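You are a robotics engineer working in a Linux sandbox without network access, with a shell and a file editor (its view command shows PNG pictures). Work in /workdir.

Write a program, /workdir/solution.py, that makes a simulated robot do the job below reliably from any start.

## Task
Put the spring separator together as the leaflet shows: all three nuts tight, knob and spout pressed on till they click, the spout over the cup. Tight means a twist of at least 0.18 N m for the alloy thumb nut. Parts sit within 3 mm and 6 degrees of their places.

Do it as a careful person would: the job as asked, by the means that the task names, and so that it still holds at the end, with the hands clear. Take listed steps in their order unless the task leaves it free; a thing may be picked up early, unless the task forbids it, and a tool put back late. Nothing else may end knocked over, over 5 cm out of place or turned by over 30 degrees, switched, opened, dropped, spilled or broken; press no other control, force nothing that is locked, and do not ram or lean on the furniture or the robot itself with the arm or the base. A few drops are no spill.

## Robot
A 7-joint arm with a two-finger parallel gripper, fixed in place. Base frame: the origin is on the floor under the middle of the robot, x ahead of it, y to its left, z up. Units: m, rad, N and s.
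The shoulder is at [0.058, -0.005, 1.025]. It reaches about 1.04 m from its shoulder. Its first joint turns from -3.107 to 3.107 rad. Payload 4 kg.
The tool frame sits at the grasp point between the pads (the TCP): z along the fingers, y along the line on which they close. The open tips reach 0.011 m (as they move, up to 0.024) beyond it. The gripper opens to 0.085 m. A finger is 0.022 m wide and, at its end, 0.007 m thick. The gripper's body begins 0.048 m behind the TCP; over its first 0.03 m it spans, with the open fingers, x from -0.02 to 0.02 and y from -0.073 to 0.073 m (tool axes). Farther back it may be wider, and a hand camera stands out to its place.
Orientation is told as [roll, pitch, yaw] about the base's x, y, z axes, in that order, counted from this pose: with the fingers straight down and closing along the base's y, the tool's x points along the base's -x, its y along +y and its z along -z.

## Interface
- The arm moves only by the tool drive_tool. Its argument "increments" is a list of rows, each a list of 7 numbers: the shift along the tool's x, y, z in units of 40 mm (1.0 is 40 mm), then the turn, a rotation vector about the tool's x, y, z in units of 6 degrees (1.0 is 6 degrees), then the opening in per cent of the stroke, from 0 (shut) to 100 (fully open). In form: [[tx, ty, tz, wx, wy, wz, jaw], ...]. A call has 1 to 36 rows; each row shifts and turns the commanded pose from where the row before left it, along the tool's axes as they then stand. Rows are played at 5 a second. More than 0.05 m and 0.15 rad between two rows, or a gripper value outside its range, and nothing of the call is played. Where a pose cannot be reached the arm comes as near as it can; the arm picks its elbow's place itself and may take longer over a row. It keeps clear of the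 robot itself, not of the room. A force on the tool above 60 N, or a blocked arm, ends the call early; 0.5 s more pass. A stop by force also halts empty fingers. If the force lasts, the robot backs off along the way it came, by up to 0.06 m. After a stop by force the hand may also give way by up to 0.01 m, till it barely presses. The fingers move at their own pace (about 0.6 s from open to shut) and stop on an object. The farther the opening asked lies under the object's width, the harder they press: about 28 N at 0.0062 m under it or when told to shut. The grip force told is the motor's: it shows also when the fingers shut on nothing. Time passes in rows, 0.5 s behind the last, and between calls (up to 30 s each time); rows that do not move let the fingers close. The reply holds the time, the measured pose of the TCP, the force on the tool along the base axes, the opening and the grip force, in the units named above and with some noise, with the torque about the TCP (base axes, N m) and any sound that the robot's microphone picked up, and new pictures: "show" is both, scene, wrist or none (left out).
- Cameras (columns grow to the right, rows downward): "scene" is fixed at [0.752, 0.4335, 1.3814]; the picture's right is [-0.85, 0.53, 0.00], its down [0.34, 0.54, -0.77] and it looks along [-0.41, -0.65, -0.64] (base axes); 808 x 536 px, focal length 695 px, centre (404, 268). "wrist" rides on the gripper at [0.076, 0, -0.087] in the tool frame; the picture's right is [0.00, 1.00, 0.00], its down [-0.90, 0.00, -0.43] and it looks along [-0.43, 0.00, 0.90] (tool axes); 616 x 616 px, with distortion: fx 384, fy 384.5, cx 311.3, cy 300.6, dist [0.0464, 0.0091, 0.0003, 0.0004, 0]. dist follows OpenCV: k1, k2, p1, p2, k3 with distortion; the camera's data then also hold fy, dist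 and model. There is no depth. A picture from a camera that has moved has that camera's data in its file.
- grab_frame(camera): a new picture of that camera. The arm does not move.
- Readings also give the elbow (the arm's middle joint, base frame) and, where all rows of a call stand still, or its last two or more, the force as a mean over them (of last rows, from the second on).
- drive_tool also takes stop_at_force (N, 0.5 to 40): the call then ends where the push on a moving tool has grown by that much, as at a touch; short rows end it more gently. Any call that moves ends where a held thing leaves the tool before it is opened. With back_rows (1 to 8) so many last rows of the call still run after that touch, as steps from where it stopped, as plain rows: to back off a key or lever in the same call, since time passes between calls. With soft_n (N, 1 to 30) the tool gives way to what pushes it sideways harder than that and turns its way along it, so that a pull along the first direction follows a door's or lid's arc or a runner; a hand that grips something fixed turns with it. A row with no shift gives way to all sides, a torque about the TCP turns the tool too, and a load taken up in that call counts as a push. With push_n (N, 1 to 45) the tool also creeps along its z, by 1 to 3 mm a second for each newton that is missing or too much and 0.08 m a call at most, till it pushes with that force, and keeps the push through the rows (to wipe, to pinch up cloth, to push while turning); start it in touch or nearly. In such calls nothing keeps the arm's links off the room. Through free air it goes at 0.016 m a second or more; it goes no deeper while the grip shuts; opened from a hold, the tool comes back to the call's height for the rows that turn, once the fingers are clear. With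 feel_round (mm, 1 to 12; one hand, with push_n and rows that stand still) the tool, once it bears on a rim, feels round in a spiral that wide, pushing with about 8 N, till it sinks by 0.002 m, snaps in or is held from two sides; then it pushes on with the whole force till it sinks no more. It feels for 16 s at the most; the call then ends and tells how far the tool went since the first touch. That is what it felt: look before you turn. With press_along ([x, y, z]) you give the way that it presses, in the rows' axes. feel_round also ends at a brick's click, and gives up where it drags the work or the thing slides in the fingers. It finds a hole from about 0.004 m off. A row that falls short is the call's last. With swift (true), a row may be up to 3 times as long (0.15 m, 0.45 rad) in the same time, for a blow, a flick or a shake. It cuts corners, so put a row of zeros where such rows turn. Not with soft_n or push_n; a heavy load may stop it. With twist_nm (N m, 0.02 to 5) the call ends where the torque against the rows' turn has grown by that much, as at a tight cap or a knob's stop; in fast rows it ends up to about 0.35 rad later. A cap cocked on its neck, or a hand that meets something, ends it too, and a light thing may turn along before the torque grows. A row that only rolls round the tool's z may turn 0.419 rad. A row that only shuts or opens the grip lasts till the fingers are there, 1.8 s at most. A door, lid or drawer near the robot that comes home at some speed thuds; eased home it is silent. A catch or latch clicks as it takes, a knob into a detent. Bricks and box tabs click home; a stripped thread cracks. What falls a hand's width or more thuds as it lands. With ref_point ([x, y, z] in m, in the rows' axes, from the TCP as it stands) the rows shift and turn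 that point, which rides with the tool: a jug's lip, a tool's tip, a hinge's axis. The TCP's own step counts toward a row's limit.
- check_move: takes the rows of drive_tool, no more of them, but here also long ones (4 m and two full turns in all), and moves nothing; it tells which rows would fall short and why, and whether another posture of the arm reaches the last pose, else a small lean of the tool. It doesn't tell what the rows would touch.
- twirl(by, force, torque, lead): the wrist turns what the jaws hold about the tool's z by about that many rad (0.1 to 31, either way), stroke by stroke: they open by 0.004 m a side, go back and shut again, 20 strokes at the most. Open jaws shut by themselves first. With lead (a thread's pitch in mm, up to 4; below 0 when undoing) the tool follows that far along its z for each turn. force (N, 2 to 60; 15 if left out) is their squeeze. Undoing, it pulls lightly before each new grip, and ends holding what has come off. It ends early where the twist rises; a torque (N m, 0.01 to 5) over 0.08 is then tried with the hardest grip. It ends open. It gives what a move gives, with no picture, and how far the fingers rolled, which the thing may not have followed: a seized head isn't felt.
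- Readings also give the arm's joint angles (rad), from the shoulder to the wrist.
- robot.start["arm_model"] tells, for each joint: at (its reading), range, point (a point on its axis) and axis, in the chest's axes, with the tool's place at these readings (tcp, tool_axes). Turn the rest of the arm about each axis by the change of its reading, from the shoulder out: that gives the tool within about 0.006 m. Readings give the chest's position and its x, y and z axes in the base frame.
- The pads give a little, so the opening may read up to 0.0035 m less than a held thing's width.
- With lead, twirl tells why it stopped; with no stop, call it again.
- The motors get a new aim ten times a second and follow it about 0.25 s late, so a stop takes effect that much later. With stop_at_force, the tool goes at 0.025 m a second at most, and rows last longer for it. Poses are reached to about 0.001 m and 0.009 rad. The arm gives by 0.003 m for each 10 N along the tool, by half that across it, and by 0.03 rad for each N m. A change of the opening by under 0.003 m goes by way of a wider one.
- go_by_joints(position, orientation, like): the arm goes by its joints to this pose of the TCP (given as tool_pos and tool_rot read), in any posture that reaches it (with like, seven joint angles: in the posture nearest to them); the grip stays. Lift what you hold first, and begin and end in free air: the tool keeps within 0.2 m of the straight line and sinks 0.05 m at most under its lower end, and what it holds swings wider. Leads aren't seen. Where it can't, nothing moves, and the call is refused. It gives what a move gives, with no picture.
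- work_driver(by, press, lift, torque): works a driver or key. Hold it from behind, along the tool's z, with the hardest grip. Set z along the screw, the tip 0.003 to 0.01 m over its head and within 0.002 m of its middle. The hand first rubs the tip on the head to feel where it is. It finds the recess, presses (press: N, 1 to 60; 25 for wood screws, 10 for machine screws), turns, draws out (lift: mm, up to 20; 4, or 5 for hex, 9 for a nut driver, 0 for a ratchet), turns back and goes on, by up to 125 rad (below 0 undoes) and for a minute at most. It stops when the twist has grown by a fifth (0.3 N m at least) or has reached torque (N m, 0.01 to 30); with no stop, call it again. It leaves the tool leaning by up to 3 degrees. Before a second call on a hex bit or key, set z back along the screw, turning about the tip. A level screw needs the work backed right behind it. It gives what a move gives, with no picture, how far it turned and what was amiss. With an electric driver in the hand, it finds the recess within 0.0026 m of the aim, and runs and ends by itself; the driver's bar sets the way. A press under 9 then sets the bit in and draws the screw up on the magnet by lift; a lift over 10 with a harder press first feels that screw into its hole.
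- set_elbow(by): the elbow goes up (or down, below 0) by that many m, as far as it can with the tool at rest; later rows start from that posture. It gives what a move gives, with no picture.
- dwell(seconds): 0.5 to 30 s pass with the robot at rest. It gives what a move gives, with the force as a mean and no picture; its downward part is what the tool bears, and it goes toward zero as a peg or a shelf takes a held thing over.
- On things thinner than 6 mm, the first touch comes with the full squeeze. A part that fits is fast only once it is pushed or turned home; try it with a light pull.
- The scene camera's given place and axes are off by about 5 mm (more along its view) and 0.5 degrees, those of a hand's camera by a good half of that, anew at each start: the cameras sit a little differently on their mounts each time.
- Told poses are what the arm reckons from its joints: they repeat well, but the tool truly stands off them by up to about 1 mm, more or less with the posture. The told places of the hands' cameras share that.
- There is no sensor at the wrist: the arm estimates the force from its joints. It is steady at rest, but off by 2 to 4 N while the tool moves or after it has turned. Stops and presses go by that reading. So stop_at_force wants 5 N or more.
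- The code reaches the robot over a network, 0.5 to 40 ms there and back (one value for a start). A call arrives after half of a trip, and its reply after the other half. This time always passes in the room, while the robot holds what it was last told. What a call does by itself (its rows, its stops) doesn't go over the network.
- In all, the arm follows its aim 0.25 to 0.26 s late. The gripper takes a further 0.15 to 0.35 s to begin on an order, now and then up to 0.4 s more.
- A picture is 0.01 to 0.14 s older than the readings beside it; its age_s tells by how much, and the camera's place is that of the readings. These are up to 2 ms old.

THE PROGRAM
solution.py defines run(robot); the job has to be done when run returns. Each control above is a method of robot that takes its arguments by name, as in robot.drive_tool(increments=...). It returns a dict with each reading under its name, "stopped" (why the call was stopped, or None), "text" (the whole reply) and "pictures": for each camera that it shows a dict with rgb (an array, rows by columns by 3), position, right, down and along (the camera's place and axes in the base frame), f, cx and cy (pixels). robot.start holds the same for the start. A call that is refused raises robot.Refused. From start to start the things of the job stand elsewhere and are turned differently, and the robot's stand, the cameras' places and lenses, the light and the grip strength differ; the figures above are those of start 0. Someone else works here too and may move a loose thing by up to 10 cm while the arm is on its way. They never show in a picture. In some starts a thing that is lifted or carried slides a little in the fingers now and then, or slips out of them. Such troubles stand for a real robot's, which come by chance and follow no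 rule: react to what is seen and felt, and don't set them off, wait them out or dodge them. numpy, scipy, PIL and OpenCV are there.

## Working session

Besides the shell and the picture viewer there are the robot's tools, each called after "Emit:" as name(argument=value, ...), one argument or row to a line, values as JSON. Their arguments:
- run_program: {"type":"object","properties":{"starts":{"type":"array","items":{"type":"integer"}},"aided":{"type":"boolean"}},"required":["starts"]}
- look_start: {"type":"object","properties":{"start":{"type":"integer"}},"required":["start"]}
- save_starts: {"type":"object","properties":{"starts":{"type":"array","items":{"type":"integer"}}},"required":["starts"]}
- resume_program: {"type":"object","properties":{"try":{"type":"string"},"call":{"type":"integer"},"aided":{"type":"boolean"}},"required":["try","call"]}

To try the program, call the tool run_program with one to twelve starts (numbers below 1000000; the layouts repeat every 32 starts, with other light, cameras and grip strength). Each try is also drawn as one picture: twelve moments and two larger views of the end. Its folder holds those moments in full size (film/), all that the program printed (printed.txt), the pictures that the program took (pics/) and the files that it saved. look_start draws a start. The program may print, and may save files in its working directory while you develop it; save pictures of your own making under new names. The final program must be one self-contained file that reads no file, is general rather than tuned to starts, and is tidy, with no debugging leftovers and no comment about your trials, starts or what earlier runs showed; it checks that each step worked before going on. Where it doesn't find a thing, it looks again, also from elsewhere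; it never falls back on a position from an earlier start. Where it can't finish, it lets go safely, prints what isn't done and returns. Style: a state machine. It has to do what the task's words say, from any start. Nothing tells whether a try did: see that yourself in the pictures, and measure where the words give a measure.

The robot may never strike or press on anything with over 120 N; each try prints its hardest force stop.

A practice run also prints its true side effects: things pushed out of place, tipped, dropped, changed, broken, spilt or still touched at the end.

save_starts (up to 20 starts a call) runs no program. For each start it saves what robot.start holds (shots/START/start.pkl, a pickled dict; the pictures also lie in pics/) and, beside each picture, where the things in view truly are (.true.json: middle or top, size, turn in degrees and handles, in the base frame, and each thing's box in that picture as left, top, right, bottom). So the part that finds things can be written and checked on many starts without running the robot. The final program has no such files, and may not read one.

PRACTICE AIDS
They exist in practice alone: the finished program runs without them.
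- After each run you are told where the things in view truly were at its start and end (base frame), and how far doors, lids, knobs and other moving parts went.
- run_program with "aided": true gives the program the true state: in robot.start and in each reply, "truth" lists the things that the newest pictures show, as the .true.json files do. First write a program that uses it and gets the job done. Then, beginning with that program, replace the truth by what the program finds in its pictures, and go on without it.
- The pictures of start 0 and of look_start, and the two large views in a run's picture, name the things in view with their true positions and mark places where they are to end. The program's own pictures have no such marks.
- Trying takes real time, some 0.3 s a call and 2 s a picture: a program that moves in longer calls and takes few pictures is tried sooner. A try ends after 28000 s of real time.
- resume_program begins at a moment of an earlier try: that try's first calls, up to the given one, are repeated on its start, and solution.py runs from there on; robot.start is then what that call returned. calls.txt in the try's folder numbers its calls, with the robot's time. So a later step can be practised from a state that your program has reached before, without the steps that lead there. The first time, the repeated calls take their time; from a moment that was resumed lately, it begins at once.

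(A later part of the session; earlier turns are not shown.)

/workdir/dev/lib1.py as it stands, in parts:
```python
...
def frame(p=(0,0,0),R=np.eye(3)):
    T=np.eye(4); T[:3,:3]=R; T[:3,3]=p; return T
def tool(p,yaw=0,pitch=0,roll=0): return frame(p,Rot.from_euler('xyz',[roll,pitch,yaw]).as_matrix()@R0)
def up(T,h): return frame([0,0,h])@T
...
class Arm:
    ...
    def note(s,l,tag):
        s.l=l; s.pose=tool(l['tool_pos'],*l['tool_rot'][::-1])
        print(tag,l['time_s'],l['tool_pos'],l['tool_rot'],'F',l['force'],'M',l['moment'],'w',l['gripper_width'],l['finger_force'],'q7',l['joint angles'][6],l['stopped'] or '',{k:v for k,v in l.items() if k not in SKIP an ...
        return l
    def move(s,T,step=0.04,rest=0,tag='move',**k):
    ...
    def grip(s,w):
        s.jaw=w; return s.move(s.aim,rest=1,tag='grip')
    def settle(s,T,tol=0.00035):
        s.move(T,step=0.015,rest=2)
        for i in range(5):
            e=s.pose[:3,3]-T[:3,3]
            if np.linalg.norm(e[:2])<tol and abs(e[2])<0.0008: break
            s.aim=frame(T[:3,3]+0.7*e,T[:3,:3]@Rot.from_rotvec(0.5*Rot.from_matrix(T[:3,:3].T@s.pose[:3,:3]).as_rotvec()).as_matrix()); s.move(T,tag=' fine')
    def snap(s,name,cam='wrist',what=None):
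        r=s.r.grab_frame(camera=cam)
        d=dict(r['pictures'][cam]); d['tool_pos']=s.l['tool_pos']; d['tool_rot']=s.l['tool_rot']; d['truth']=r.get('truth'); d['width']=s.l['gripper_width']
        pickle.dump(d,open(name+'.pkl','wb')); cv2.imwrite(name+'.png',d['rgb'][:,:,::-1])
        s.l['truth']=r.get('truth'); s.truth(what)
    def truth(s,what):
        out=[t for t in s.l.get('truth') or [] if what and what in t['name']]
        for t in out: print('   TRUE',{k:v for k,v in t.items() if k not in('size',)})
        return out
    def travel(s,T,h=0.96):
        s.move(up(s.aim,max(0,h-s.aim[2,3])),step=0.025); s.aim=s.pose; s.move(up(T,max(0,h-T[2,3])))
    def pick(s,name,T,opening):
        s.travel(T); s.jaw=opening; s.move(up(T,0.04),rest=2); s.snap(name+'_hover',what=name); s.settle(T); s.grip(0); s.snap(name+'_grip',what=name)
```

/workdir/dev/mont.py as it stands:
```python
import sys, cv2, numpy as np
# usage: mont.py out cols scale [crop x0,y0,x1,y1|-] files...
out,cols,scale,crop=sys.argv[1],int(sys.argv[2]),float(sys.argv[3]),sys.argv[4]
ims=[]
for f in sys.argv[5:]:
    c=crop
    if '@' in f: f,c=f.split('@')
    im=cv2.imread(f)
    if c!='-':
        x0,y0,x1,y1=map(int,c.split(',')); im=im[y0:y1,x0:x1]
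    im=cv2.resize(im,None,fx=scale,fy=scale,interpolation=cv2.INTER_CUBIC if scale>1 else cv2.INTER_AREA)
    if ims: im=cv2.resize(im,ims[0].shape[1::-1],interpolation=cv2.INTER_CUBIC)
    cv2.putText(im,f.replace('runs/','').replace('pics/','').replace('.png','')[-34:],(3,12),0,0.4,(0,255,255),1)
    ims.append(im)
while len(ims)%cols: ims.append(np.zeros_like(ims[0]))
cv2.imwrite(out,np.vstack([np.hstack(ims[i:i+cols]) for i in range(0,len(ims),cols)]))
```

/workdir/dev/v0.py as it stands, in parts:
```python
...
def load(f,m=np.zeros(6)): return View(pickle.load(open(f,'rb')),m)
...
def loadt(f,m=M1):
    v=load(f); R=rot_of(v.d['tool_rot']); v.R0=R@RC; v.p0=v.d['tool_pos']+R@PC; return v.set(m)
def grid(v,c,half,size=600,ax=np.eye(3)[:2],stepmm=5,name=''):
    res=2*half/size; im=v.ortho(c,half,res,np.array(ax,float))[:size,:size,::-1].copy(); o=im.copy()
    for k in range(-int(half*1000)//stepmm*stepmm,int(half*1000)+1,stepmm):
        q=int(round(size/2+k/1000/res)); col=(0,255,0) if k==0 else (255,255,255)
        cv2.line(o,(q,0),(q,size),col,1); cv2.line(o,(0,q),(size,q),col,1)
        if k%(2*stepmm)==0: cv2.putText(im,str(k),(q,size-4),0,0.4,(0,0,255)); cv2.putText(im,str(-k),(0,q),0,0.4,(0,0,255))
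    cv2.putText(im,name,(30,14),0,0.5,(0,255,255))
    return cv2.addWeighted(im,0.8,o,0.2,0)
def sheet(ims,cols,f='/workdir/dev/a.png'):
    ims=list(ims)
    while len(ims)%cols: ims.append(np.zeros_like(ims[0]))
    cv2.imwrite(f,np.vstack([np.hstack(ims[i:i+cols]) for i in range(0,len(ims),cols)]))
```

Emit:
run_program(
  starts=[1],
  aided=true,
)

```text
start 1: the program ran to its end; ended at 255 s after 71 calls; force stops 0; side effects: none; picture: runs/006_start1/film.png
truly, at the start (base frame, m): brass collar middle [0.411, 0.381, 0.735], turned -31.0 degrees; orange rotor middle [0.37, 0.197, 0.74], turned 43.0 degrees; clear drum middle [0.445, 0.468, 0.762], turned 177.0 degrees; white drum cover middle [0.498, -0.066, 0.742], turned -97.0 degrees; yellow inlet funnel middle [0.685, 0.11, 0.761], turned 90.0 degrees; red catch cup middle [0.659, 0.422, 0.761], turned 132.0 degrees; alloy thumb nut middle [0.535, 0.392, 0.737], turned 6.0 degrees; alloy thumb nut middle [0.695, 0.211, 0.737], turned -55.0 degrees; alloy thumb nut middle [0.758, -0.043, 0.737], turned -79.0 degrees; grey outlet spout middle [0.685, -0.001, 0.765], turned 0.0 degrees; black speed knob middle [0.378, 0.09, 0.739], turned 109.0 degrees; blue separator base middle [0.547, 0.24, 0.803], turned -90.0 degrees
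truly, at the end (base frame, m): orange rotor middle [0.585, 0.24, 0.812], turned 90.0 degrees; clear drum middle [0.376, 0.474, 0.762], turned 180.0 degrees; white drum cover middle [0.498, -0.066, 0.742], turned -97.0 degrees; yellow inlet funnel middle [0.685, 0.11, 0.761], turned 90.0 degrees; red catch cup middle [0.659, 0.422, 0.761], turned 132.0 degrees; alloy thumb nut middle [0.585, 0.24, 0.83], turned 6.0 degrees; alloy thumb nut middle [0.695, 0.211, 0.737], turned -55.0 degrees; alloy thumb nut middle [0.758, -0.043, 0.737], turned -79.0 degrees; grey outlet spout middle [0.685, -0.001, 0.765], turned 0.0 degrees; black speed knob middle [0.378, 0.09, 0.739], turned 109.0 degrees; blue separator base middle [0.547, 0.24, 0.803], turned -90.0 degrees; spring separator leaflet middle [0.836, 0.276, 0.863], turned -92.0 degrees; funnel and spout holder middle [0.685, 0.04, 0.739], turned -90.0 degrees
0]]
fingers rolled: 16.93
strokes: 6 88.45773005485535
twirl 214.6 [0.5845, 0.2406, 0.8494] [-0.009, 0.0, 0.339] F [2.3, -0.9, 0.2] M [0.29, 0.22, -0.42] w 0.038 0.1 q7 -2.847  {'mean force': [2.24, -0.86, -0.15], 'fingers rolled': 15.708, 'strokes': 6}
   TRUE {'name': 'alloy thumb nut', 'centre': [0.585, 0.24, 0.831], 'yaw': -57.0, 'tilt': 0, 'foot_top_z': [0.823, 0.838]}
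   TRUE {'name': 'alloy thumb nut', 'centre': [0.695, 0.211, 0.737], 'yaw': -55.0, 'tilt': 0, 'foot_top_z': [0.73, 0.745]}
   TRUE {'name': 'alloy thumb nut', 'centre': [0.758, -0.043, 0.737], 'yaw': -79.0, 'tilt': 0, 'foot_top_z': [0.73, 0.745]}
time_s: 214.6
tool_pos: [0.5845, 0.2406, 0.8494]
tool_rot: [-0.009, 0.0, 0.339]
force: [2.3, -0.9, 0.2]
mean force: [2.24, -0.86, -0.15]
moment: [0.29, 0.22, -0.42]
gripper_width: 0.038
finger_force: 0.1
joint angles: [0.78, 0.883, 0.695, 1.3, -0.562, 1.154, -2.847]
elbow: [0.2979, 0.226, 1.289]
chest position: [-0.0001, -0.0002, 1.025]
chest axes: [[1.0, 0.0, 0.0], [0.0, 1.0, 0.0], [0.0, 0.0, 1.0]]
fingers rolled: 15.708
strokes: 6 106.92346453666687
twirl 252.9 [0.5848, 0.2402, 0.8478] [-0.002, 0.009, 2.391] F [1.4, 1.4, 1.4] M [-0.26, 0.42, -0.19] w 0.038 0.1 q7 -1.073 the twist at the wrist rose to the torque asked for {'mean force': [1.4, 1.51, 1.28], 'fingers rolled': 5.166, 'strokes': 4}
   TRUE {'name': 'alloy thumb nut', 'centre': [0.585, 0.24, 0.83], 'yaw': 6.0, 'tilt': 0, 'foot_top_z': [0.822, 0.837]}
   TRUE {'name': 'alloy thumb nut', 'centre': [0.695, 0.211, 0.737], 'yaw': -55.0, 'tilt': 0, 'foot_top_z': [0.73, 0.745]}
   TRUE {'name': 'alloy thumb nut', 'centre': [0.758, -0.043, 0.737], 'yaw': -79.0, 'tilt': 0, 'foot_top_z': [0.73, 0.745]}
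time_s: 252.9
tool_pos: [0.5848, 0.2402, 0.8478]
tool_rot: [-0.002, 0.009, 2.391]
force: [1.4, 1.4, 1.4]
mean force: [1.4, 1.51, 1.28]
moment: [-0.26, 0.42, -0.19]
gripper_width: 0.038
finger_force: 0.1
joint angles: [0.532, 0.808, 0.192, 1.299, -0.152, 1.044, -1.073]
elbow: [0.326, 0.1501, 1.3149]
chest position: [-0.0001, -0.0002, 1.025]
chest axes: [[1.0, 0.0, 0.0], [0.0, 1.0, 0.0], [0.0, 0.0, 1.0]]
fingers rolled: 5.166
strokes: 4
stopped: the twist at the wrist rose to the torque asked for 56.28281211853027
move 254.7 [0.5844, 0.2402, 0.9078] [-0.002, 0.009, 2.391] F [1.2, 0.9, -1.0] M [-0.08, 0.29, -0.16] w 0.0364 0.0 q7 -1.084  {'mean force': [1.13, 0.87, -0.63]}
   TRUE {'name': 'blue separator base', 'centre': [0.547, 0.24, 0.803], 'yaw': -90.0, 'tilt': 0, 'foot_top_z': [0.73, 0.876]}
```

```bash
cd /workdir; d=$(ls -d runs/* | tail -1); echo $d; grep -v -e '^move' -e '0.695, 0.211' -e '0.758, -0.043' $d/printed.txt | head -n 75 | cut -c1-420
```

```text
runs/006_start1
start 0.0 [0.251, 0.3816, 1.0226] [0.0, 0.0, 0.0] F [0.0, 0.0, 0.0] M [0.0, 0.0, 0.0] w 0.0852 0.1 q7 2.037  
gbj 5.2 [0.4499, 0.2396, 0.9999] [0.0, -0.002, -2.004] F [-3.5, 1.8, -0.7] M [-0.32, -0.29, 0.19] w 0.0852 0.0 q7 0.487  
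   TRUE {'name': 'brass collar', 'centre': [0.411, 0.381, 0.735], 'yaw': -31.0, 'tilt': 0, 'foot_top_z': [0.73, 0.74]}
grip 12.3 [0.4118, 0.3809, 0.7564] [0.0, 0.002, -1.967] F [-3.1, 0.4, 0.1] M [-0.07, -0.07, 0.18] w 0.0236 34.9 q7 0.15  {'mean force': [-3.36, 0.57, -0.08]}
   TRUE {'name': 'brass collar', 'centre': [0.412, 0.381, 0.735], 'yaw': -31.0, 'tilt': 0, 'foot_top_z': [0.73, 0.74]}
   TRUE {'name': 'brass collar', 'centre': [0.585, 0.24, 0.856], 'yaw': -9.0, 'tilt': 0, 'foot_top_z': [0.851, 0.861]}
 fine 20.0 [0.5853, 0.2406, 0.8606] [0.001, 0.0, -1.571] F [-3.0, 0.2, -0.2] M [-0.09, -0.41, 0.37] w 0.0236 34.7 q7 0.956  
 fine 20.8 [0.5844, 0.2394, 0.8616] [0.001, 0.0, -1.569] F [-2.5, -0.1, -1.0] M [0.01, -0.24, 0.25] w 0.0236 34.7 q7 0.958  
 fine 21.5 [0.5853, 0.2406, 0.8614] [0.0, 0.0, -1.571] F [-3.9, 0.1, -0.9] M [-0.12, -0.47, 0.15] w 0.0236 34.7 q7 0.956  
 fine 22.2 [0.5847, 0.2392, 0.8602] [0.0, 0.0, -1.571] F [-3.1, 0.3, 0.0] M [-0.16, -0.22, 0.11] w 0.0236 34.9 q7 0.958  
 fine 22.9 [0.5849, 0.2406, 0.8613] [0.001, 0.0, -1.571] F [-3.4, 0.2, -0.9] M [-0.11, -0.39, 0.05] w 0.0236 34.8 q7 0.956  
down 26.5 [0.5848, 0.2403, 0.8186] [0.0, 0.0, -1.569] F [-0.1, -0.8, 3.9] M [0.03, 0.18, 0.3] w 0.0236 34.6 q7 0.942  
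   TRUE {'name': 'brass collar', 'centre': [0.585, 0.24, 0.797], 'yaw': -9.0, 'tilt': 0, 'foot_top_z': [0.792, 0.802]}
rest 27.9 [0.5849, 0.2404, 0.8186] [0.0, 0.0, -1.569] F [0.1, -0.8, 4.0] M [0.02, 0.2, 0.29] w 0.0236 34.8 q7 0.944  {'mean force': [-0.03, -0.81, 3.95]}
push 29.6 [0.585, 0.2404, 0.8186] [0.0, 0.0, -1.569] F [-0.7, -0.8, 5.3] M [-0.03, 0.2, 0.33] w 0.0236 35.0 q7 0.944  {'mean force': [-0.61, -0.97, 5.49]}
   TRUE {'name': 'brass collar', 'centre': [0.585, 0.24, 0.797], 'yaw': -9.0, 'tilt': 0, 'foot_top_z': [0.792, 0.802]}
rest 30.9 [0.585, 0.2404, 0.8186] [0.0, 0.0, -1.569] F [-0.5, -0.6, 5.3] M [-0.06, 0.21, 0.33] w 0.0236 35.1 q7 0.944  {'mean force': [-0.52, -0.67, 5.29]}
grip 32.7 [0.5849, 0.2404, 0.8186] [0.0, 0.0, -1.571] F [0.8, -0.1, -0.4] M [0.0, 0.13, 0.31] w 0.0364 0.1 q7 0.942  {'mean force': [1.03, 0.07, -0.25]}
   TRUE {'name': 'brass collar', 'centre': [0.585, 0.24, 0.797], 'yaw': -9.0, 'tilt': 0, 'foot_top_z': [0.792, 0.802]}
   TRUE {'name': 'orange rotor', 'centre': [0.37, 0.197, 0.74], 'yaw': 43.0, 'tilt': 0, 'foot_top_z': [0.73, 0.75]}
 fine 41.0 [0.37, 0.1973, 0.7655] [0.002, -0.002, -2.395] F [-1.6, 0.0, -1.6] M [0.24, -0.03, 0.1] w 0.0404 0.0 q7 -0.021  
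 fine 41.7 [0.3703, 0.1962, 0.7658] [0.002, -0.002, -2.395] F [-1.5, 0.4, -1.1] M [0.12, 0.09, 0.17] w 0.0404 0.0 q7 -0.017  
 fine 42.4 [0.3703, 0.1966, 0.7648] [-0.004, 0.002, -2.388] F [-1.2, -0.6, -1.4] M [0.19, 0.03, -0.02] w 0.0404 0.1 q7 -0.009  
grip 43.8 [0.3706, 0.1967, 0.7659] [-0.007, 0.002, -2.388] F [-1.0, -0.7, 0.9] M [0.16, 0.18, 0.09] w 0.0228 34.8 q7 -0.003  {'mean force': [-1.2, -0.62, -0.64]}
   TRUE {'name': 'orange rotor', 'centre': [0.37, 0.197, 0.74], 'yaw': 43.0, 'tilt': 0, 'foot_top_z': [0.73, 0.75]}
   TRUE {'name': 'orange rotor', 'centre': [0.585, 0.239, 0.872], 'yaw': 90.0, 'tilt': 1, 'foot_top_z': [0.861, 0.882]}
 fine 51.5 [0.5855, 0.2395, 0.8701] [0.0, 0.001, -1.574] F [-0.6, 0.0, -0.6] M [0.09, 0.0, 0.08] w 0.0228 34.6 q7 0.949  
 fine 52.2 [0.5851, 0.2407, 0.8715] [0.0, 0.002, -1.565] F [-0.8, -0.3, -0.9] M [0.24, -0.16, -0.01] w 0.0228 34.5 q7 0.956  
 fine 53.0 [0.5847, 0.2391, 0.8703] [0.0, 0.002, -1.574] F [-0.4, 0.2, -0.6] M [0.0, -0.01, -0.01] w 0.0228 34.9 q7 0.949  
 fine 53.7 [0.5853, 0.2409, 0.8702] [0.0, 0.002, -1.574] F [-0.4, 0.0, -0.1] M [-0.02, -0.09, -0.02] w 0.0228 34.9 q7 0.948  
 fine 54.4 [0.5846, 0.2404, 0.8711] [0.003, -0.003, -1.567] F [-0.4, 1.0, -0.2] M [-0.19, 0.0, -0.12] w 0.0228 34.7 q7 0.949  
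down 58.6 [0.5843, 0.2403, 0.8381] [0.002, -0.003, -1.569] F [-0.2, -0.3, 2.4] M [0.12, 0.17, 0.36] w 0.0228 34.7 q7 0.939  
   TRUE {'name': 'orange rotor', 'centre': [0.585, 0.24, 0.812], 'yaw': 90.0, 'tilt': 1, 'foot_top_z': [0.802, 0.823]}
grip 59.9 [0.5847, 0.2402, 0.8369] [0.0, -0.003, -1.569] F [1.1, 0.0, 1.0] M [-0.05, 0.13, 0.25] w 0.036 0.1 q7 0.939  {'mean force': [0.53, 0.02, 1.65]}
   TRUE {'name': 'orange rotor', 'centre': [0.585, 0.24, 0.812], 'yaw': 90.0, 'tilt': 0, 'foot_top_z': [0.802, 0.822]}
   TRUE {'name': 'alloy thumb nut', 'centre': [0.535, 0.392, 0.737], 'yaw': 6.0, 'tilt': 0, 'foot_top_z': [0.73, 0.745]}
grip 68.6 [0.5359, 0.3919, 0.7566] [0.0, 0.002, -1.569] F [2.2, -0.8, 2.0] M [0.12, 0.27, 0.12] w 0.026 34.5 q7 0.693  {'mean force': [2.18, -0.73, 1.83]}
   TRUE {'name': 'alloy thumb nut', 'centre': [0.536, 0.392, 0.738], 'yaw': 6.0, 'tilt': 1, 'foot_top_z': [0.73, 0.745]}
   TRUE {'name': 'alloy thumb nut', 'centre': [0.585, 0.24, 0.88], 'yaw': 6.0, 'tilt': 1, 'foot_top_z': [0.872, 0.888]}
 fine 76.0 [0.5852, 0.2399, 0.8628] [0.0, 0.0, -1.569] F [0.1, -1.6, 0.0] M [0.09, 0.0, 0.32] w 0.026 34.8 q7 0.958  
down 78.4 [0.585, 0.2399, 0.8545] [-0.002, 0.0, -1.569] F [1.4, -0.7, 1.0] M [0.18, 0.37, -0.08] w 0.0256 34.4 q7 0.956 stopped in row 9: the force on the tool changed by as much as was asked; the commanded pose now lies on the row's line, as far along as the tool got {'stopped in row 9': "the force on the tool changed by as much as was asked; the commanded pose now lies on the row's line, as far along as the tool go
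   TRUE {'name': 'alloy thumb nut', 'centre': [0.585, 0.24, 0.836], 'yaw': 6.0, 'tilt': 0, 'foot_top_z': [0.828, 0.843]}
twirl 142.4 [0.5847, 0.2403, 0.8515] [0.0, -0.007, 0.347] F [3.4, 0.1, -0.3] M [0.26, 0.3, -0.24] w 0.038 0.1 q7 -2.827  {'mean force': [3.49, -0.07, -0.01], 'fingers rolled': 16.93, 'strokes': 6}
   TRUE {'name': 'alloy thumb nut', 'centre': [0.585, 0.24, 0.833], 'yaw': 122.0, 'tilt': 0, 'foot_top_z': [0.826, 0.841]}
time_s: 142.4
tool_pos: [0.5847, 0.2403, 0.8515]
tool_rot: [0.0, -0.007, 0.347]
force: [3.4, 0.1, -0.3]
mean force: [3.49, -0.07, -0.01]
moment: [0.26, 0.3, -0.24]
gripper_width: 0.038
finger_force: 0.1
joint angles: [0.778, 0.876, 0.696, 1.307, -0.572, 1.15, -2.827]
elbow: [0.2971, 0.2241, 1.2909]
chest position: [-0.0001, -0.0002, 1.025]
chest axes: [[1.0, 0.0, 0.0], [0.0, 1.0, 0.0], [0.0, 0.0, 1.0]]
fingers rolled: 16.93
strokes: 6 88.45773005485535
twirl 214.6 [0.5845, 0.2406, 0.8494] [-0.009, 0.0, 0.339] F [2.3, -0.9, 0.2] M [0.29, 0.22, -0.42] w 0.038 0.1 q7 -2.847  {'mean force': [2.24, -0.86, -0.15], 'fingers rolled': 15.708, 'strokes': 6}
   TRUE {'name': 'alloy thumb nut', 'centre': [0.585, 0.24, 0.831], 'yaw': -57.0, 'tilt': 0, 'foot_top_z': [0.823, 0.838]}
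time_s: 214.6
tool_pos: [0.5845, 0.2406, 0.8494]
tool_rot: [-0.009, 0.0, 0.339]
force: [2.3, -0.9, 0.2]
mean force: [2.24, -0.86, -0.15]
moment: [0.29, 0.22, -0.42]
gripper_width: 0.038
finger_force: 0.1
joint angles: [0.78, 0.883, 0.695, 1.3, -0.562, 1.154, -2.847]
elbow: [0.2979, 0.226, 1.289]
chest position: [-0.0001, -0.0002, 1.025]
chest axes: [[1.0, 0.0, 0.0], [0.0, 1.0, 0.0], [0.0, 0.0, 1.0]]
fingers rolled: 15.708
strokes: 6 106.92346453666687
twirl 252.9 [0.5848, 0.2402, 0.8478] [-0.002, 0.009, 2.391] F [1.4, 1.4, 1.4] M [-0.26, 0.42, -0.19] w 0.038 0.1 q7 -1.073 the twist at the wrist rose to the torque asked for {'mean force': [1.4, 1.51, 1.28], 'fingers rolled': 5.166, 'strokes': 4}
```

```bash
cd /workdir/runs/006_start1; python3 ../../dev/mont.py /workdir/dev/a.png 4 1.5 165,180,465,480 collar_hover.png collar_grip.png collar_over.png collar_done.png rotor_hover.png rotor_grip.png rotor_over.png rotor_done.png nut_hover.png nut_grip.png nut_over.png nut_done.png; tail -n 3 calls.txt; python3 -c "
import pickle,glob,os
for f in ['collar_hover','collar_grip','collar_over','collar_done','rotor_hover','rotor_grip','rotor_over','rotor_done','nut_hover','nut_grip','nut_over']:
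    print(f,[t['centre'] for t in pickle.load(open(f+'.pkl','rb'))['truth'] if 'clear' in t['name']])
"
```

```text
69 252.9 s twirl
70 254.7 s drive_tool
71 254.7 s grab_frame
collar_hover [[0.376, 0.474, 0.762]]
collar_grip [[0.376, 0.474, 0.762]]
collar_over [[0.376, 0.474, 0.762]]
collar_done [[0.376, 0.474, 0.762]]
rotor_hover [[0.376, 0.474, 0.762]]
rotor_grip [[0.376, 0.474, 0.762]]
rotor_over [[0.376, 0.474, 0.762]]
rotor_done [[0.376, 0.474, 0.762]]
nut_hover [[0.376, 0.474, 0.762]]
nut_grip [[0.376, 0.474, 0.762]]
nut_over [[0.376, 0.474, 0.762]]
```

View /workdir/dev/a.png

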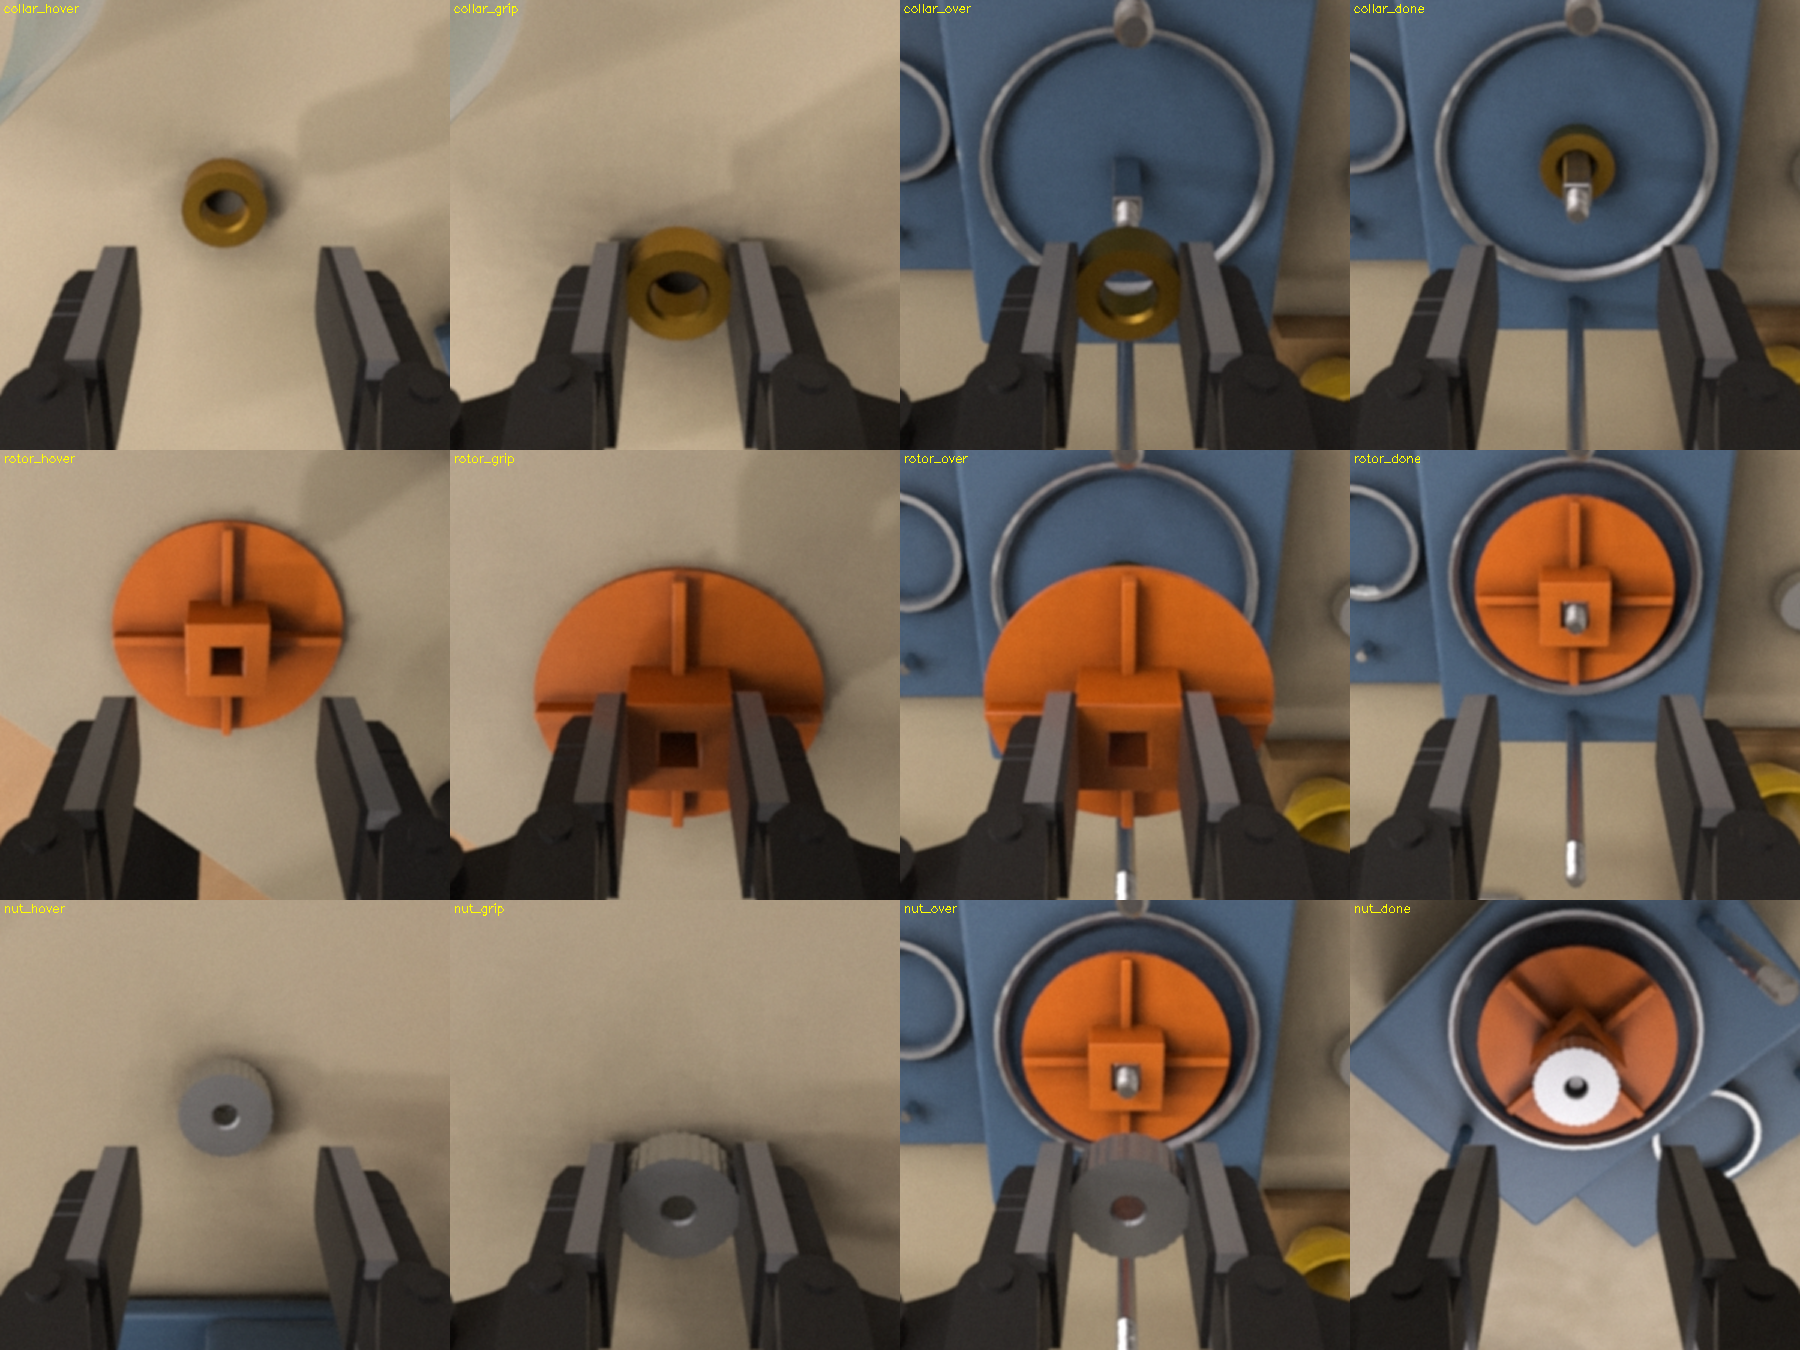

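```bash
cd /workdir; sed -i "s/if k not in SKIP and k!='arm_model'/if k not in SKIP and k not in('arm_model','mean force') and not k.startswith('stopped')/; s/l\['stopped'\] or ''/(l['stopped'] or '')[:150]/; s/if what and what in t\['name'\]\]/if what and what in t['name'] and np.linalg.norm(np.array(t['centre'][:2])-s.pose[:2,3])<0.11]/" dev/lib1.py; cat dev/lib1.py > solution.py; cat >> solution.py <<'E'
def run(robot):
    a=Arm(robot); Y=-np.pi/2
    a.settle(tool([0.585,0.24,0.848],2.39)); a.grip(0)
    for s in (1,)*10+(-1,)*3:
        a.move(a.aim@frame(R=Rot.from_euler('z',s*0.012).as_matrix()),rest=2,tag='tw'); a.truth('nut')
    a.grip(0.04); a.move(up(a.aim,0.1)); a.move(tool([0.5,0.3,0.96],-2.5))
    a.pick('clear',tool([0.376+0.0405,0.474,0.799],Y),0.03)
    S=tool([0.585+0.0405,0.24,0.799+0.062],Y)
    a.travel(S,0.975); a.snap('drum_high',what='clear'); a.move(up(S,0.05),rest=2); a.snap('drum_over',what='clear'); a.settle(up(S,0.025)); a.snap('drum_near',what='clear')
    a.move(up(S,-0.002),step=0.002,stop_at_force=6,tag='down'); a.truth('clear')
    if a.pose[2,3]>S[2,3]+0.003: print(a.move(a.aim,rest=5,push_n=8,feel_round=3,tag='feel')['text']); a.truth('clear')
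    a.grip(0.02); a.move(up(S,0.07),rest=2); a.snap('drum_done',what='clear')
    c,s=np.cos(np.radians(-7)),np.sin(np.radians(-7))
    a.pick('cover',tool([0.498+0.0165*c,-0.0663+0.0165*s,0.764],np.radians(-7-90)),0.05)
    S=tool([0.585+0.0165,0.24,0.764+0.127],Y)
    a.travel(S); a.move(up(S,0.04),rest=2); a.snap('cover_over',what='cover'); a.settle(up(S,0.022)); a.snap('cover_near',what='cover')
    a.move(up(S,-0.002),step=0.002,stop_at_force=6,tag='down'); a.truth('cover')
    if a.pose[2,3]>S[2,3]+0.003: print(a.move(a.aim,rest=5,push_n=8,feel_round=2,tag='feel')['text']); a.truth('cover')
    a.grip(0.045); a.move(up(S,0.05),rest=2); a.snap('cover_done',what='cover')
    a.jaw=0.085
    a.travel(tool([0.66,-0.005,0.84],0,-0.6)); a.move(tool([0.68,0.0,0.82],0,-0.7),rest=2); a.snap('spout_side',what='spout')
    a.move(tool([0.685,0.0,0.85],Y),rest=2); a.snap('spout_top'); a.move(tool([0.685,0.0,0.85],-3.1),rest=2); a.snap('spout_back')
E
```

```text
(no output)
```

Emit:
resume_program(
  try="006_start1",
  call=71,
  aided=true,
)

```text
start 1: the program ran to its end; ended at 356 s after 85 calls; force stops 0; side effects: none; picture: runs/007_start1/film.png
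truly, at the start (base frame, m): brass collar middle [0.411, 0.381, 0.735], turned -31.0 degrees; orange rotor middle [0.37, 0.197, 0.74], turned 43.0 degrees; clear drum middle [0.445, 0.468, 0.762], turned 177.0 degrees; white drum cover middle [0.498, -0.066, 0.742], turned -97.0 degrees; yellow inlet funnel middle [0.685, 0.11, 0.761], turned 90.0 degrees; red catch cup middle [0.659, 0.422, 0.761], turned 132.0 degrees; alloy thumb nut middle [0.535, 0.392, 0.737], turned 6.0 degrees; alloy thumb nut middle [0.695, 0.211, 0.737], turned -55.0 degrees; alloy thumb nut middle [0.758, -0.043, 0.737], turned -79.0 degrees; grey outlet spout middle [0.685, -0.001, 0.765], turned 0.0 degrees; black speed knob middle [0.378, 0.09, 0.739], turned 109.0 degrees; blue separator base middle [0.547, 0.24, 0.803], turned -90.0 degrees
truly, at the end (base frame, m): orange rotor middle [0.585, 0.24, 0.812], turned 90.0 degrees; clear drum middle [0.586, 0.241, 0.824], turned -175.0 degrees; white drum cover middle [0.585, 0.241, 0.869], turned -90.0 degrees; yellow inlet funnel middle [0.685, 0.11, 0.761], turned 90.0 degrees; red catch cup middle [0.659, 0.422, 0.761], turned 132.0 degrees; alloy thumb nut middle [0.695, 0.211, 0.737], turned -55.0 degrees; alloy thumb nut middle [0.758, -0.043, 0.737], turned -79.0 degrees; grey outlet spout middle [0.685, -0.001, 0.765], turned 0.0 degrees; black speed knob middle [0.378, 0.09, 0.739], turned 109.0 degrees; funnel and spout holder middle [0.685, 0.04, 0.739], turned -90.0 degrees; blue separator base middle [0.547, 0.24, 0.803], turned -90.0 degrees; spring separator leaflet middle [0.836, 0.276, 0.863], turned -92.0 degrees
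's line, as far along as the tool got 
   TRUE {'name': 'white drum cover', 'centre': [0.586, 0.24, 0.875], 'yaw': -90.0, 'tilt': 0, 'foot_top_z': [0.863, 0.887]}
feel 339.8 [0.6009, 0.2413, 0.8909] [0.002, -0.013, -1.564] F [0.5, -3.4, 2.2] M [0.33, -0.28, 0.04] w 0.032 34.7 q7 0.977 stopped in row 6: it sank and bears again, or is held from two sides; the commanded pose is now the measured one {'the tool went since the first touch': [-0.0008, 0.0017, -0.0061]}
time_s: 339.8
tool_pos: [0.6009, 0.2413, 0.8909]
tool_rot: [0.002, -0.013, -1.564]
force: [0.5, -3.4, 2.2]
mean force: [-0.41, -2.2, 7.19]
moment: [0.33, -0.28, 0.04]
gripper_width: 0.032
finger_force: 34.7
joint angles: [0.26, 0.831, -0.346, 1.145, 0.281, 1.213, 0.977]
elbow: [0.3601, 0.0741, 1.3102]
joints allow a turn about the tool's z of: [4.712, -2.443]
the tool went since the first touch: [-0.0008, 0.0017, -0.0061]
chest position: [-0.0001, -0.0002, 1.025]
chest axes: [[1.0, 0.0, 0.0], [0.0, 1.0, 0.0], [0.0, 0.0, 1.0]]
stopped in row 6: it sank and bears again, or is held from two sides; the commanded pose is now the measured one
   TRUE {'name': 'white drum cover', 'centre': [0.585, 0.241, 0.869], 'yaw': -90.0, 'tilt': 0, 'foot_top_z': [0.857, 0.881]}
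grip 341.1 [0.6009, 0.2414, 0.8908] [0.002, -0.013, -1.564] F [-0.1, -2.3, 1.4] M [0.27, -0.26, 0.05] w 0.0452 0.1 q7 0.977  
move 342.4 [0.6015, 0.2398, 0.9409] [-0.002, 0.003, -1.573] F [0.6, -0.3, 0.0] M [-0.11, -0.21, 0.07] w 0.0452 0.1 q7 0.998  
   TRUE {'name': 'white drum cover', 'centre': [0.585, 0.241, 0.869], 'yaw': -90.0, 'tilt': 0, 'foot_top_z': [0.857, 0.881]}
move 343.7 [0.6018, 0.2403, 0.9595] [-0.002, 0.003, -1.573] F [-0.1, -1.1, -1.5] M [0.05, -0.4, -0.01] w 0.0852 0.0 q7 1.004  
move 346.6 [0.66, -0.0046, 0.9609] [-0.001, -0.602, 0.005] F [2.8, -0.9, -2.0] M [0.14, -0.09, -0.15] w 0.0852 0.1 q7 2.459  
move 348.8 [0.6807, -0.0002, 0.8208] [-0.007, -0.7, 0.011] F [3.7, -3.5, -0.4] M [0.39, -0.14, 0.22] w 0.0852 0.1 q7 2.206  
   TRUE {'name': 'grey outlet spout', 'centre': [0.685, -0.001, 0.765], 'yaw': 0.0, 'tilt': 0, 'foot_top_z': [0.736, 0.793]}
   TRUE {'name': 'funnel and spout holder', 'centre': [0.685, 0.04, 0.739], 'yaw': -90.0, 'tilt': 0, 'foot_top_z': [0.73, 0.748]}
move 352.4 [0.6856, -0.0001, 0.8508] [0.0, -0.005, -1.571] F [-0.7, -0.9, -0.1] M [-0.14, -0.27, 0.06] w 0.0852 0.0 q7 1.518  
move 355.6 [0.6853, -0.0002, 0.8508] [0.003, 0.002, -3.096] F [-0.2, -2.5, 0.1] M [0.15, -0.22, 0.09] w 0.0852 0.0 q7 0.159
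```

```bash
cd /workdir; d=$(ls -d runs/* | tail -1); echo $d; grep -v -e '^move' -e '^ fine' $d/printed.txt | head -n 52 | cut -c1-260; tail -n 2 $d/calls.txt
```

```text
runs/007_start1
start 254.7 [0.5844, 0.2401, 0.9078] [-0.002, 0.009, 2.391] F [1.2, 1.1, -1.0] M [-0.11, 0.29, -0.15] w 0.0364 0.1 q7 -1.084  {'taken': ''}
grip 261.4 [0.5848, 0.2402, 0.8481] [0.002, 0.003, 2.391] F [-1.5, -1.7, 0.9] M [0.09, 0.22, -0.18] w 0.0252 34.5 q7 -1.072  
tw 262.6 [0.5848, 0.2402, 0.8481] [0.004, 0.003, 2.389] F [0.0, -0.6, 0.8] M [0.04, 0.17, 0.01] w 0.0252 34.7 q7 -1.073  
   TRUE {'name': 'alloy thumb nut', 'centre': [0.585, 0.24, 0.83], 'yaw': 6.0, 'tilt': 0, 'foot_top_z': [0.822, 0.837]}
tw 263.7 [0.5848, 0.2402, 0.848] [0.002, 0.005, 2.379] F [0.0, -1.2, 0.6] M [0.19, 0.15, 0.23] w 0.0256 35.3 q7 -1.082  
   TRUE {'name': 'alloy thumb nut', 'centre': [0.585, 0.24, 0.83], 'yaw': 6.0, 'tilt': 0, 'foot_top_z': [0.822, 0.837]}
tw 264.8 [0.5847, 0.2402, 0.848] [0.002, 0.003, 2.365] F [0.5, -0.8, 0.4] M [0.14, 0.22, 0.18] w 0.0256 35.1 q7 -1.094  
   TRUE {'name': 'alloy thumb nut', 'centre': [0.585, 0.24, 0.83], 'yaw': 6.0, 'tilt': 0, 'foot_top_z': [0.822, 0.837]}
tw 266.0 [0.5847, 0.2402, 0.8479] [0.002, 0.005, 2.355] F [-0.4, -0.4, 0.3] M [0.12, 0.12, 0.04] w 0.0256 34.9 q7 -1.103  
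   TRUE {'name': 'alloy thumb nut', 'centre': [0.585, 0.24, 0.83], 'yaw': 6.0, 'tilt': 0, 'foot_top_z': [0.822, 0.837]}
tw 267.1 [0.5847, 0.2402, 0.8479] [0.002, 0.003, 2.342] F [-0.2, -0.3, 0.3] M [0.16, 0.1, 0.02] w 0.0256 35.1 q7 -1.114  
   TRUE {'name': 'alloy thumb nut', 'centre': [0.585, 0.24, 0.83], 'yaw': 6.0, 'tilt': 0, 'foot_top_z': [0.822, 0.837]}
tw 268.2 [0.5847, 0.2403, 0.8479] [0.002, 0.003, 2.33] F [0.0, -0.3, 0.3] M [0.09, 0.08, 0.19] w 0.0256 34.7 q7 -1.124  
   TRUE {'name': 'alloy thumb nut', 'centre': [0.585, 0.24, 0.83], 'yaw': 6.0, 'tilt': 0, 'foot_top_z': [0.822, 0.837]}
tw 269.4 [0.5847, 0.2402, 0.8478] [0.002, 0.004, 2.316] F [0.0, -0.4, -0.1] M [0.18, 0.13, 0.24] w 0.0256 34.6 q7 -1.134  
   TRUE {'name': 'alloy thumb nut', 'centre': [0.585, 0.24, 0.83], 'yaw': 6.0, 'tilt': 0, 'foot_top_z': [0.822, 0.837]}
tw 271.2 [0.5847, 0.2403, 0.8478] [0.0, 0.003, 2.302] F [-0.2, 0.2, -0.7] M [0.2, 0.06, 0.17] w 0.0256 34.8 q7 -1.147  
   TRUE {'name': 'alloy thumb nut', 'centre': [0.585, 0.24, 0.83], 'yaw': 6.0, 'tilt': 0, 'foot_top_z': [0.822, 0.837]}
tw 272.4 [0.5845, 0.2403, 0.8478] [0.0, 0.003, 2.29] F [-0.1, -0.4, -3.0] M [0.22, 0.05, 0.16] w 0.0256 34.7 q7 -1.157  
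   TRUE {'name': 'alloy thumb nut', 'centre': [0.585, 0.24, 0.83], 'yaw': 6.0, 'tilt': 0, 'foot_top_z': [0.822, 0.837]}
tw 273.5 [0.5845, 0.2403, 0.8478] [0.0, 0.003, 2.281] F [-0.3, -0.8, -3.0] M [0.21, 0.14, 0.17] w 0.0256 35.0 q7 -1.166  
   TRUE {'name': 'alloy thumb nut', 'centre': [0.585, 0.24, 0.83], 'yaw': 6.0, 'tilt': 0, 'foot_top_z': [0.822, 0.837]}
tw 274.6 [0.5845, 0.2403, 0.8478] [0.0, 0.003, 2.281] F [-0.3, -0.8, -3.4] M [0.32, 0.11, -0.13] w 0.0256 34.8 q7 -1.164  
   TRUE {'name': 'alloy thumb nut', 'centre': [0.585, 0.24, 0.83], 'yaw': 6.0, 'tilt': 0, 'foot_top_z': [0.822, 0.837]}
tw 275.8 [0.5845, 0.2403, 0.8478] [0.0, 0.004, 2.286] F [-0.3, -0.7, -3.7] M [0.3, 0.11, -0.3] w 0.0256 34.8 q7 -1.159  
   TRUE {'name': 'alloy thumb nut', 'centre': [0.585, 0.24, 0.83], 'yaw': 6.0, 'tilt': 0, 'foot_top_z': [0.822, 0.837]}
tw 276.9 [0.5845, 0.2403, 0.8478] [0.0, 0.004, 2.3] F [-1.1, -0.2, -2.9] M [0.22, 0.0, -0.35] w 0.0256 34.6 q7 -1.148  
   TRUE {'name': 'alloy thumb nut', 'centre': [0.585, 0.24, 0.83], 'yaw': 6.0, 'tilt': 0, 'foot_top_z': [0.822, 0.837]}
grip 278.9 [0.5849, 0.2404, 0.8482] [0.002, 0.003, 2.304] F [0.6, -0.2, 0.1] M [0.35, 0.26, -0.15] w 0.0404 0.2 q7 -1.145  
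   TRUE {'name': 'clear drum', 'centre': [0.376, 0.474, 0.762], 'yaw': 180.0, 'tilt': 0, 'foot_top_z': [0.73, 0.795]}
grip 293.8 [0.4163, 0.4736, 0.7994] [0.0, 0.004, -1.572] F [1.6, 0.4, 0.4] M [0.33, 0.32, -0.31] w 0.0044 31.6 q7 0.447  
   TRUE {'name': 'clear drum', 'centre': [0.377, 0.474, 0.763], 'yaw': -179.0, 'tilt': 0, 'foot_top_z': [0.73, 0.795]}
   TRUE {'name': 'clear drum', 'centre': [0.586, 0.241, 0.938], 'yaw': -179.0, 'tilt': 0, 'foot_top_z': [0.905, 0.971]}
   TRUE {'name': 'clear drum', 'centre': [0.585, 0.24, 0.874], 'yaw': -179.0, 'tilt': 0, 'foot_top_z': [0.841, 0.907]}
   TRUE {'name': 'clear drum', 'centre': [0.586, 0.24, 0.849], 'yaw': -179.0, 'tilt': 1, 'foot_top_z': [0.816, 0.882]}
down 306.4 [0.6258, 0.24, 0.8622] [0.0, -0.002, -1.571] F [-0.3, -1.7, 4.0] M [0.16, 0.19, -0.09] w 0.004 31.2 q7 1.009  
   TRUE {'name': 'clear drum', 'centre': [0.586, 0.241, 0.825], 'yaw': -175.0, 'tilt': 0, 'foot_top_z': [0.792, 0.858]}
grip 307.8 [0.6253, 0.2397, 0.8598] [0.0, -0.002, -1.571] F [0.3, -0.9, -0.2] M [-0.01, 0.13, -0.14] w 0.02 0.1 q7 1.007  
   TRUE {'name': 'clear drum', 'centre': [0.586, 0.241, 0.824], 'yaw': -175.0, 'tilt': 0, 'foot_top_z': [0.792, 0.857]}
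   TRUE {'name': 'white drum cover', 'centre': [0.498, -0.066, 0.742], 'yaw': -97.0, 'tilt': 0, 'foot_top_z': [0.73, 0.754]}
grip 321.4 [0.5138, -0.068, 0.7638] [0.002, 0.0, -1.691] F [0.7, -2.2, -0.8] M [0.12, -0.02, 0.02] w 0.032 34.3 q7 1.349  
   TRUE {'name': 'white drum cover', 'centre': [0.498, -0.066, 0.742], 'yaw': -97.0, 'tilt': 0, 'foot_top_z': [0.73, 0.754]}
   TRUE {'name': 'white drum cover', 'centre': [0.586, 0.24, 0.909], 'yaw': -90.0, 'tilt': 0, 'foot_top_z': [0.897, 0.921]}
   TRUE {'name': 'white drum cover', 'centre': [0.586, 0.239, 0.891], 'yaw': -90.0, 'tilt': 0, 'foot_top_z': [0.879, 0.903]}
down 334.8 [0.6018, 0.2394, 0.8969] [0.004, 0.002, -1.571] F [0.4, -0.6, 2.1] M [0.02, -0.23, 0.17] w 0.032 34.4 q7 0.981 stopped in row 11: the force on the tool changed by as much as was asked; the commanded pose now lies on the row's line, as far along as t
   TRUE {'name': 'white drum cover', 'centre': [0.586, 0.24, 0.875], 'yaw': -90.0, 'tilt': 0, 'foot_top_z': [0.863, 0.887]}
feel 339.8 [0.6009, 0.2413, 0.8909] [0.002, -0.013, -1.564] F [0.5, -3.4, 2.2] M [0.33, -0.28, 0.04] w 0.032 34.7 q7 0.977 stopped in row 6: it sank and bears again, or is held from two sides; the commanded pose is now the measured one {'the tool went since th
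time_s: 339.8
tool_pos: [0.6009, 0.2413, 0.8909]
tool_rot: [0.002, -0.013, -1.564]
force: [0.5, -3.4, 2.2]
mean force: [-0.41, -2.2, 7.19]
155 355.6 s drive_tool
156 355.6 s grab_frame
```

```bash
cd /workdir/runs/007_start1; python3 ../../dev/mont.py /workdir/dev/b.png 3 1 0,100,616,560 clear_hover.png drum_high.png drum_done.png cover_hover.png cover_over.png cover_done.png; cd ../../dev; cat > m2.py <<'E'
from v0 import *
A='../runs/007_start1/'
YZ=[[0,1,0],[0,0,1]]
sheet([grid(loadt(A+'spout_side.pkl'),[0.685,0,0.77],0.06,ax=YZ,name='z0=.77'),
grid(loadt(A+'spout_top.pkl'),[0.685,0,0.784],0.06,ax=[[0,1,0],[-1,0,0]]),
grid(loadt(A+'spout_back.pkl'),[0.685,0,0.784],0.06,ax=[[0,1,0],[-1,0,0]]),
],3)
print(loadt(A+'spout_side.pkl').p)
E
python3 m2.py
```

```text
[ 0.5655 -0.0032  0.8381]
```

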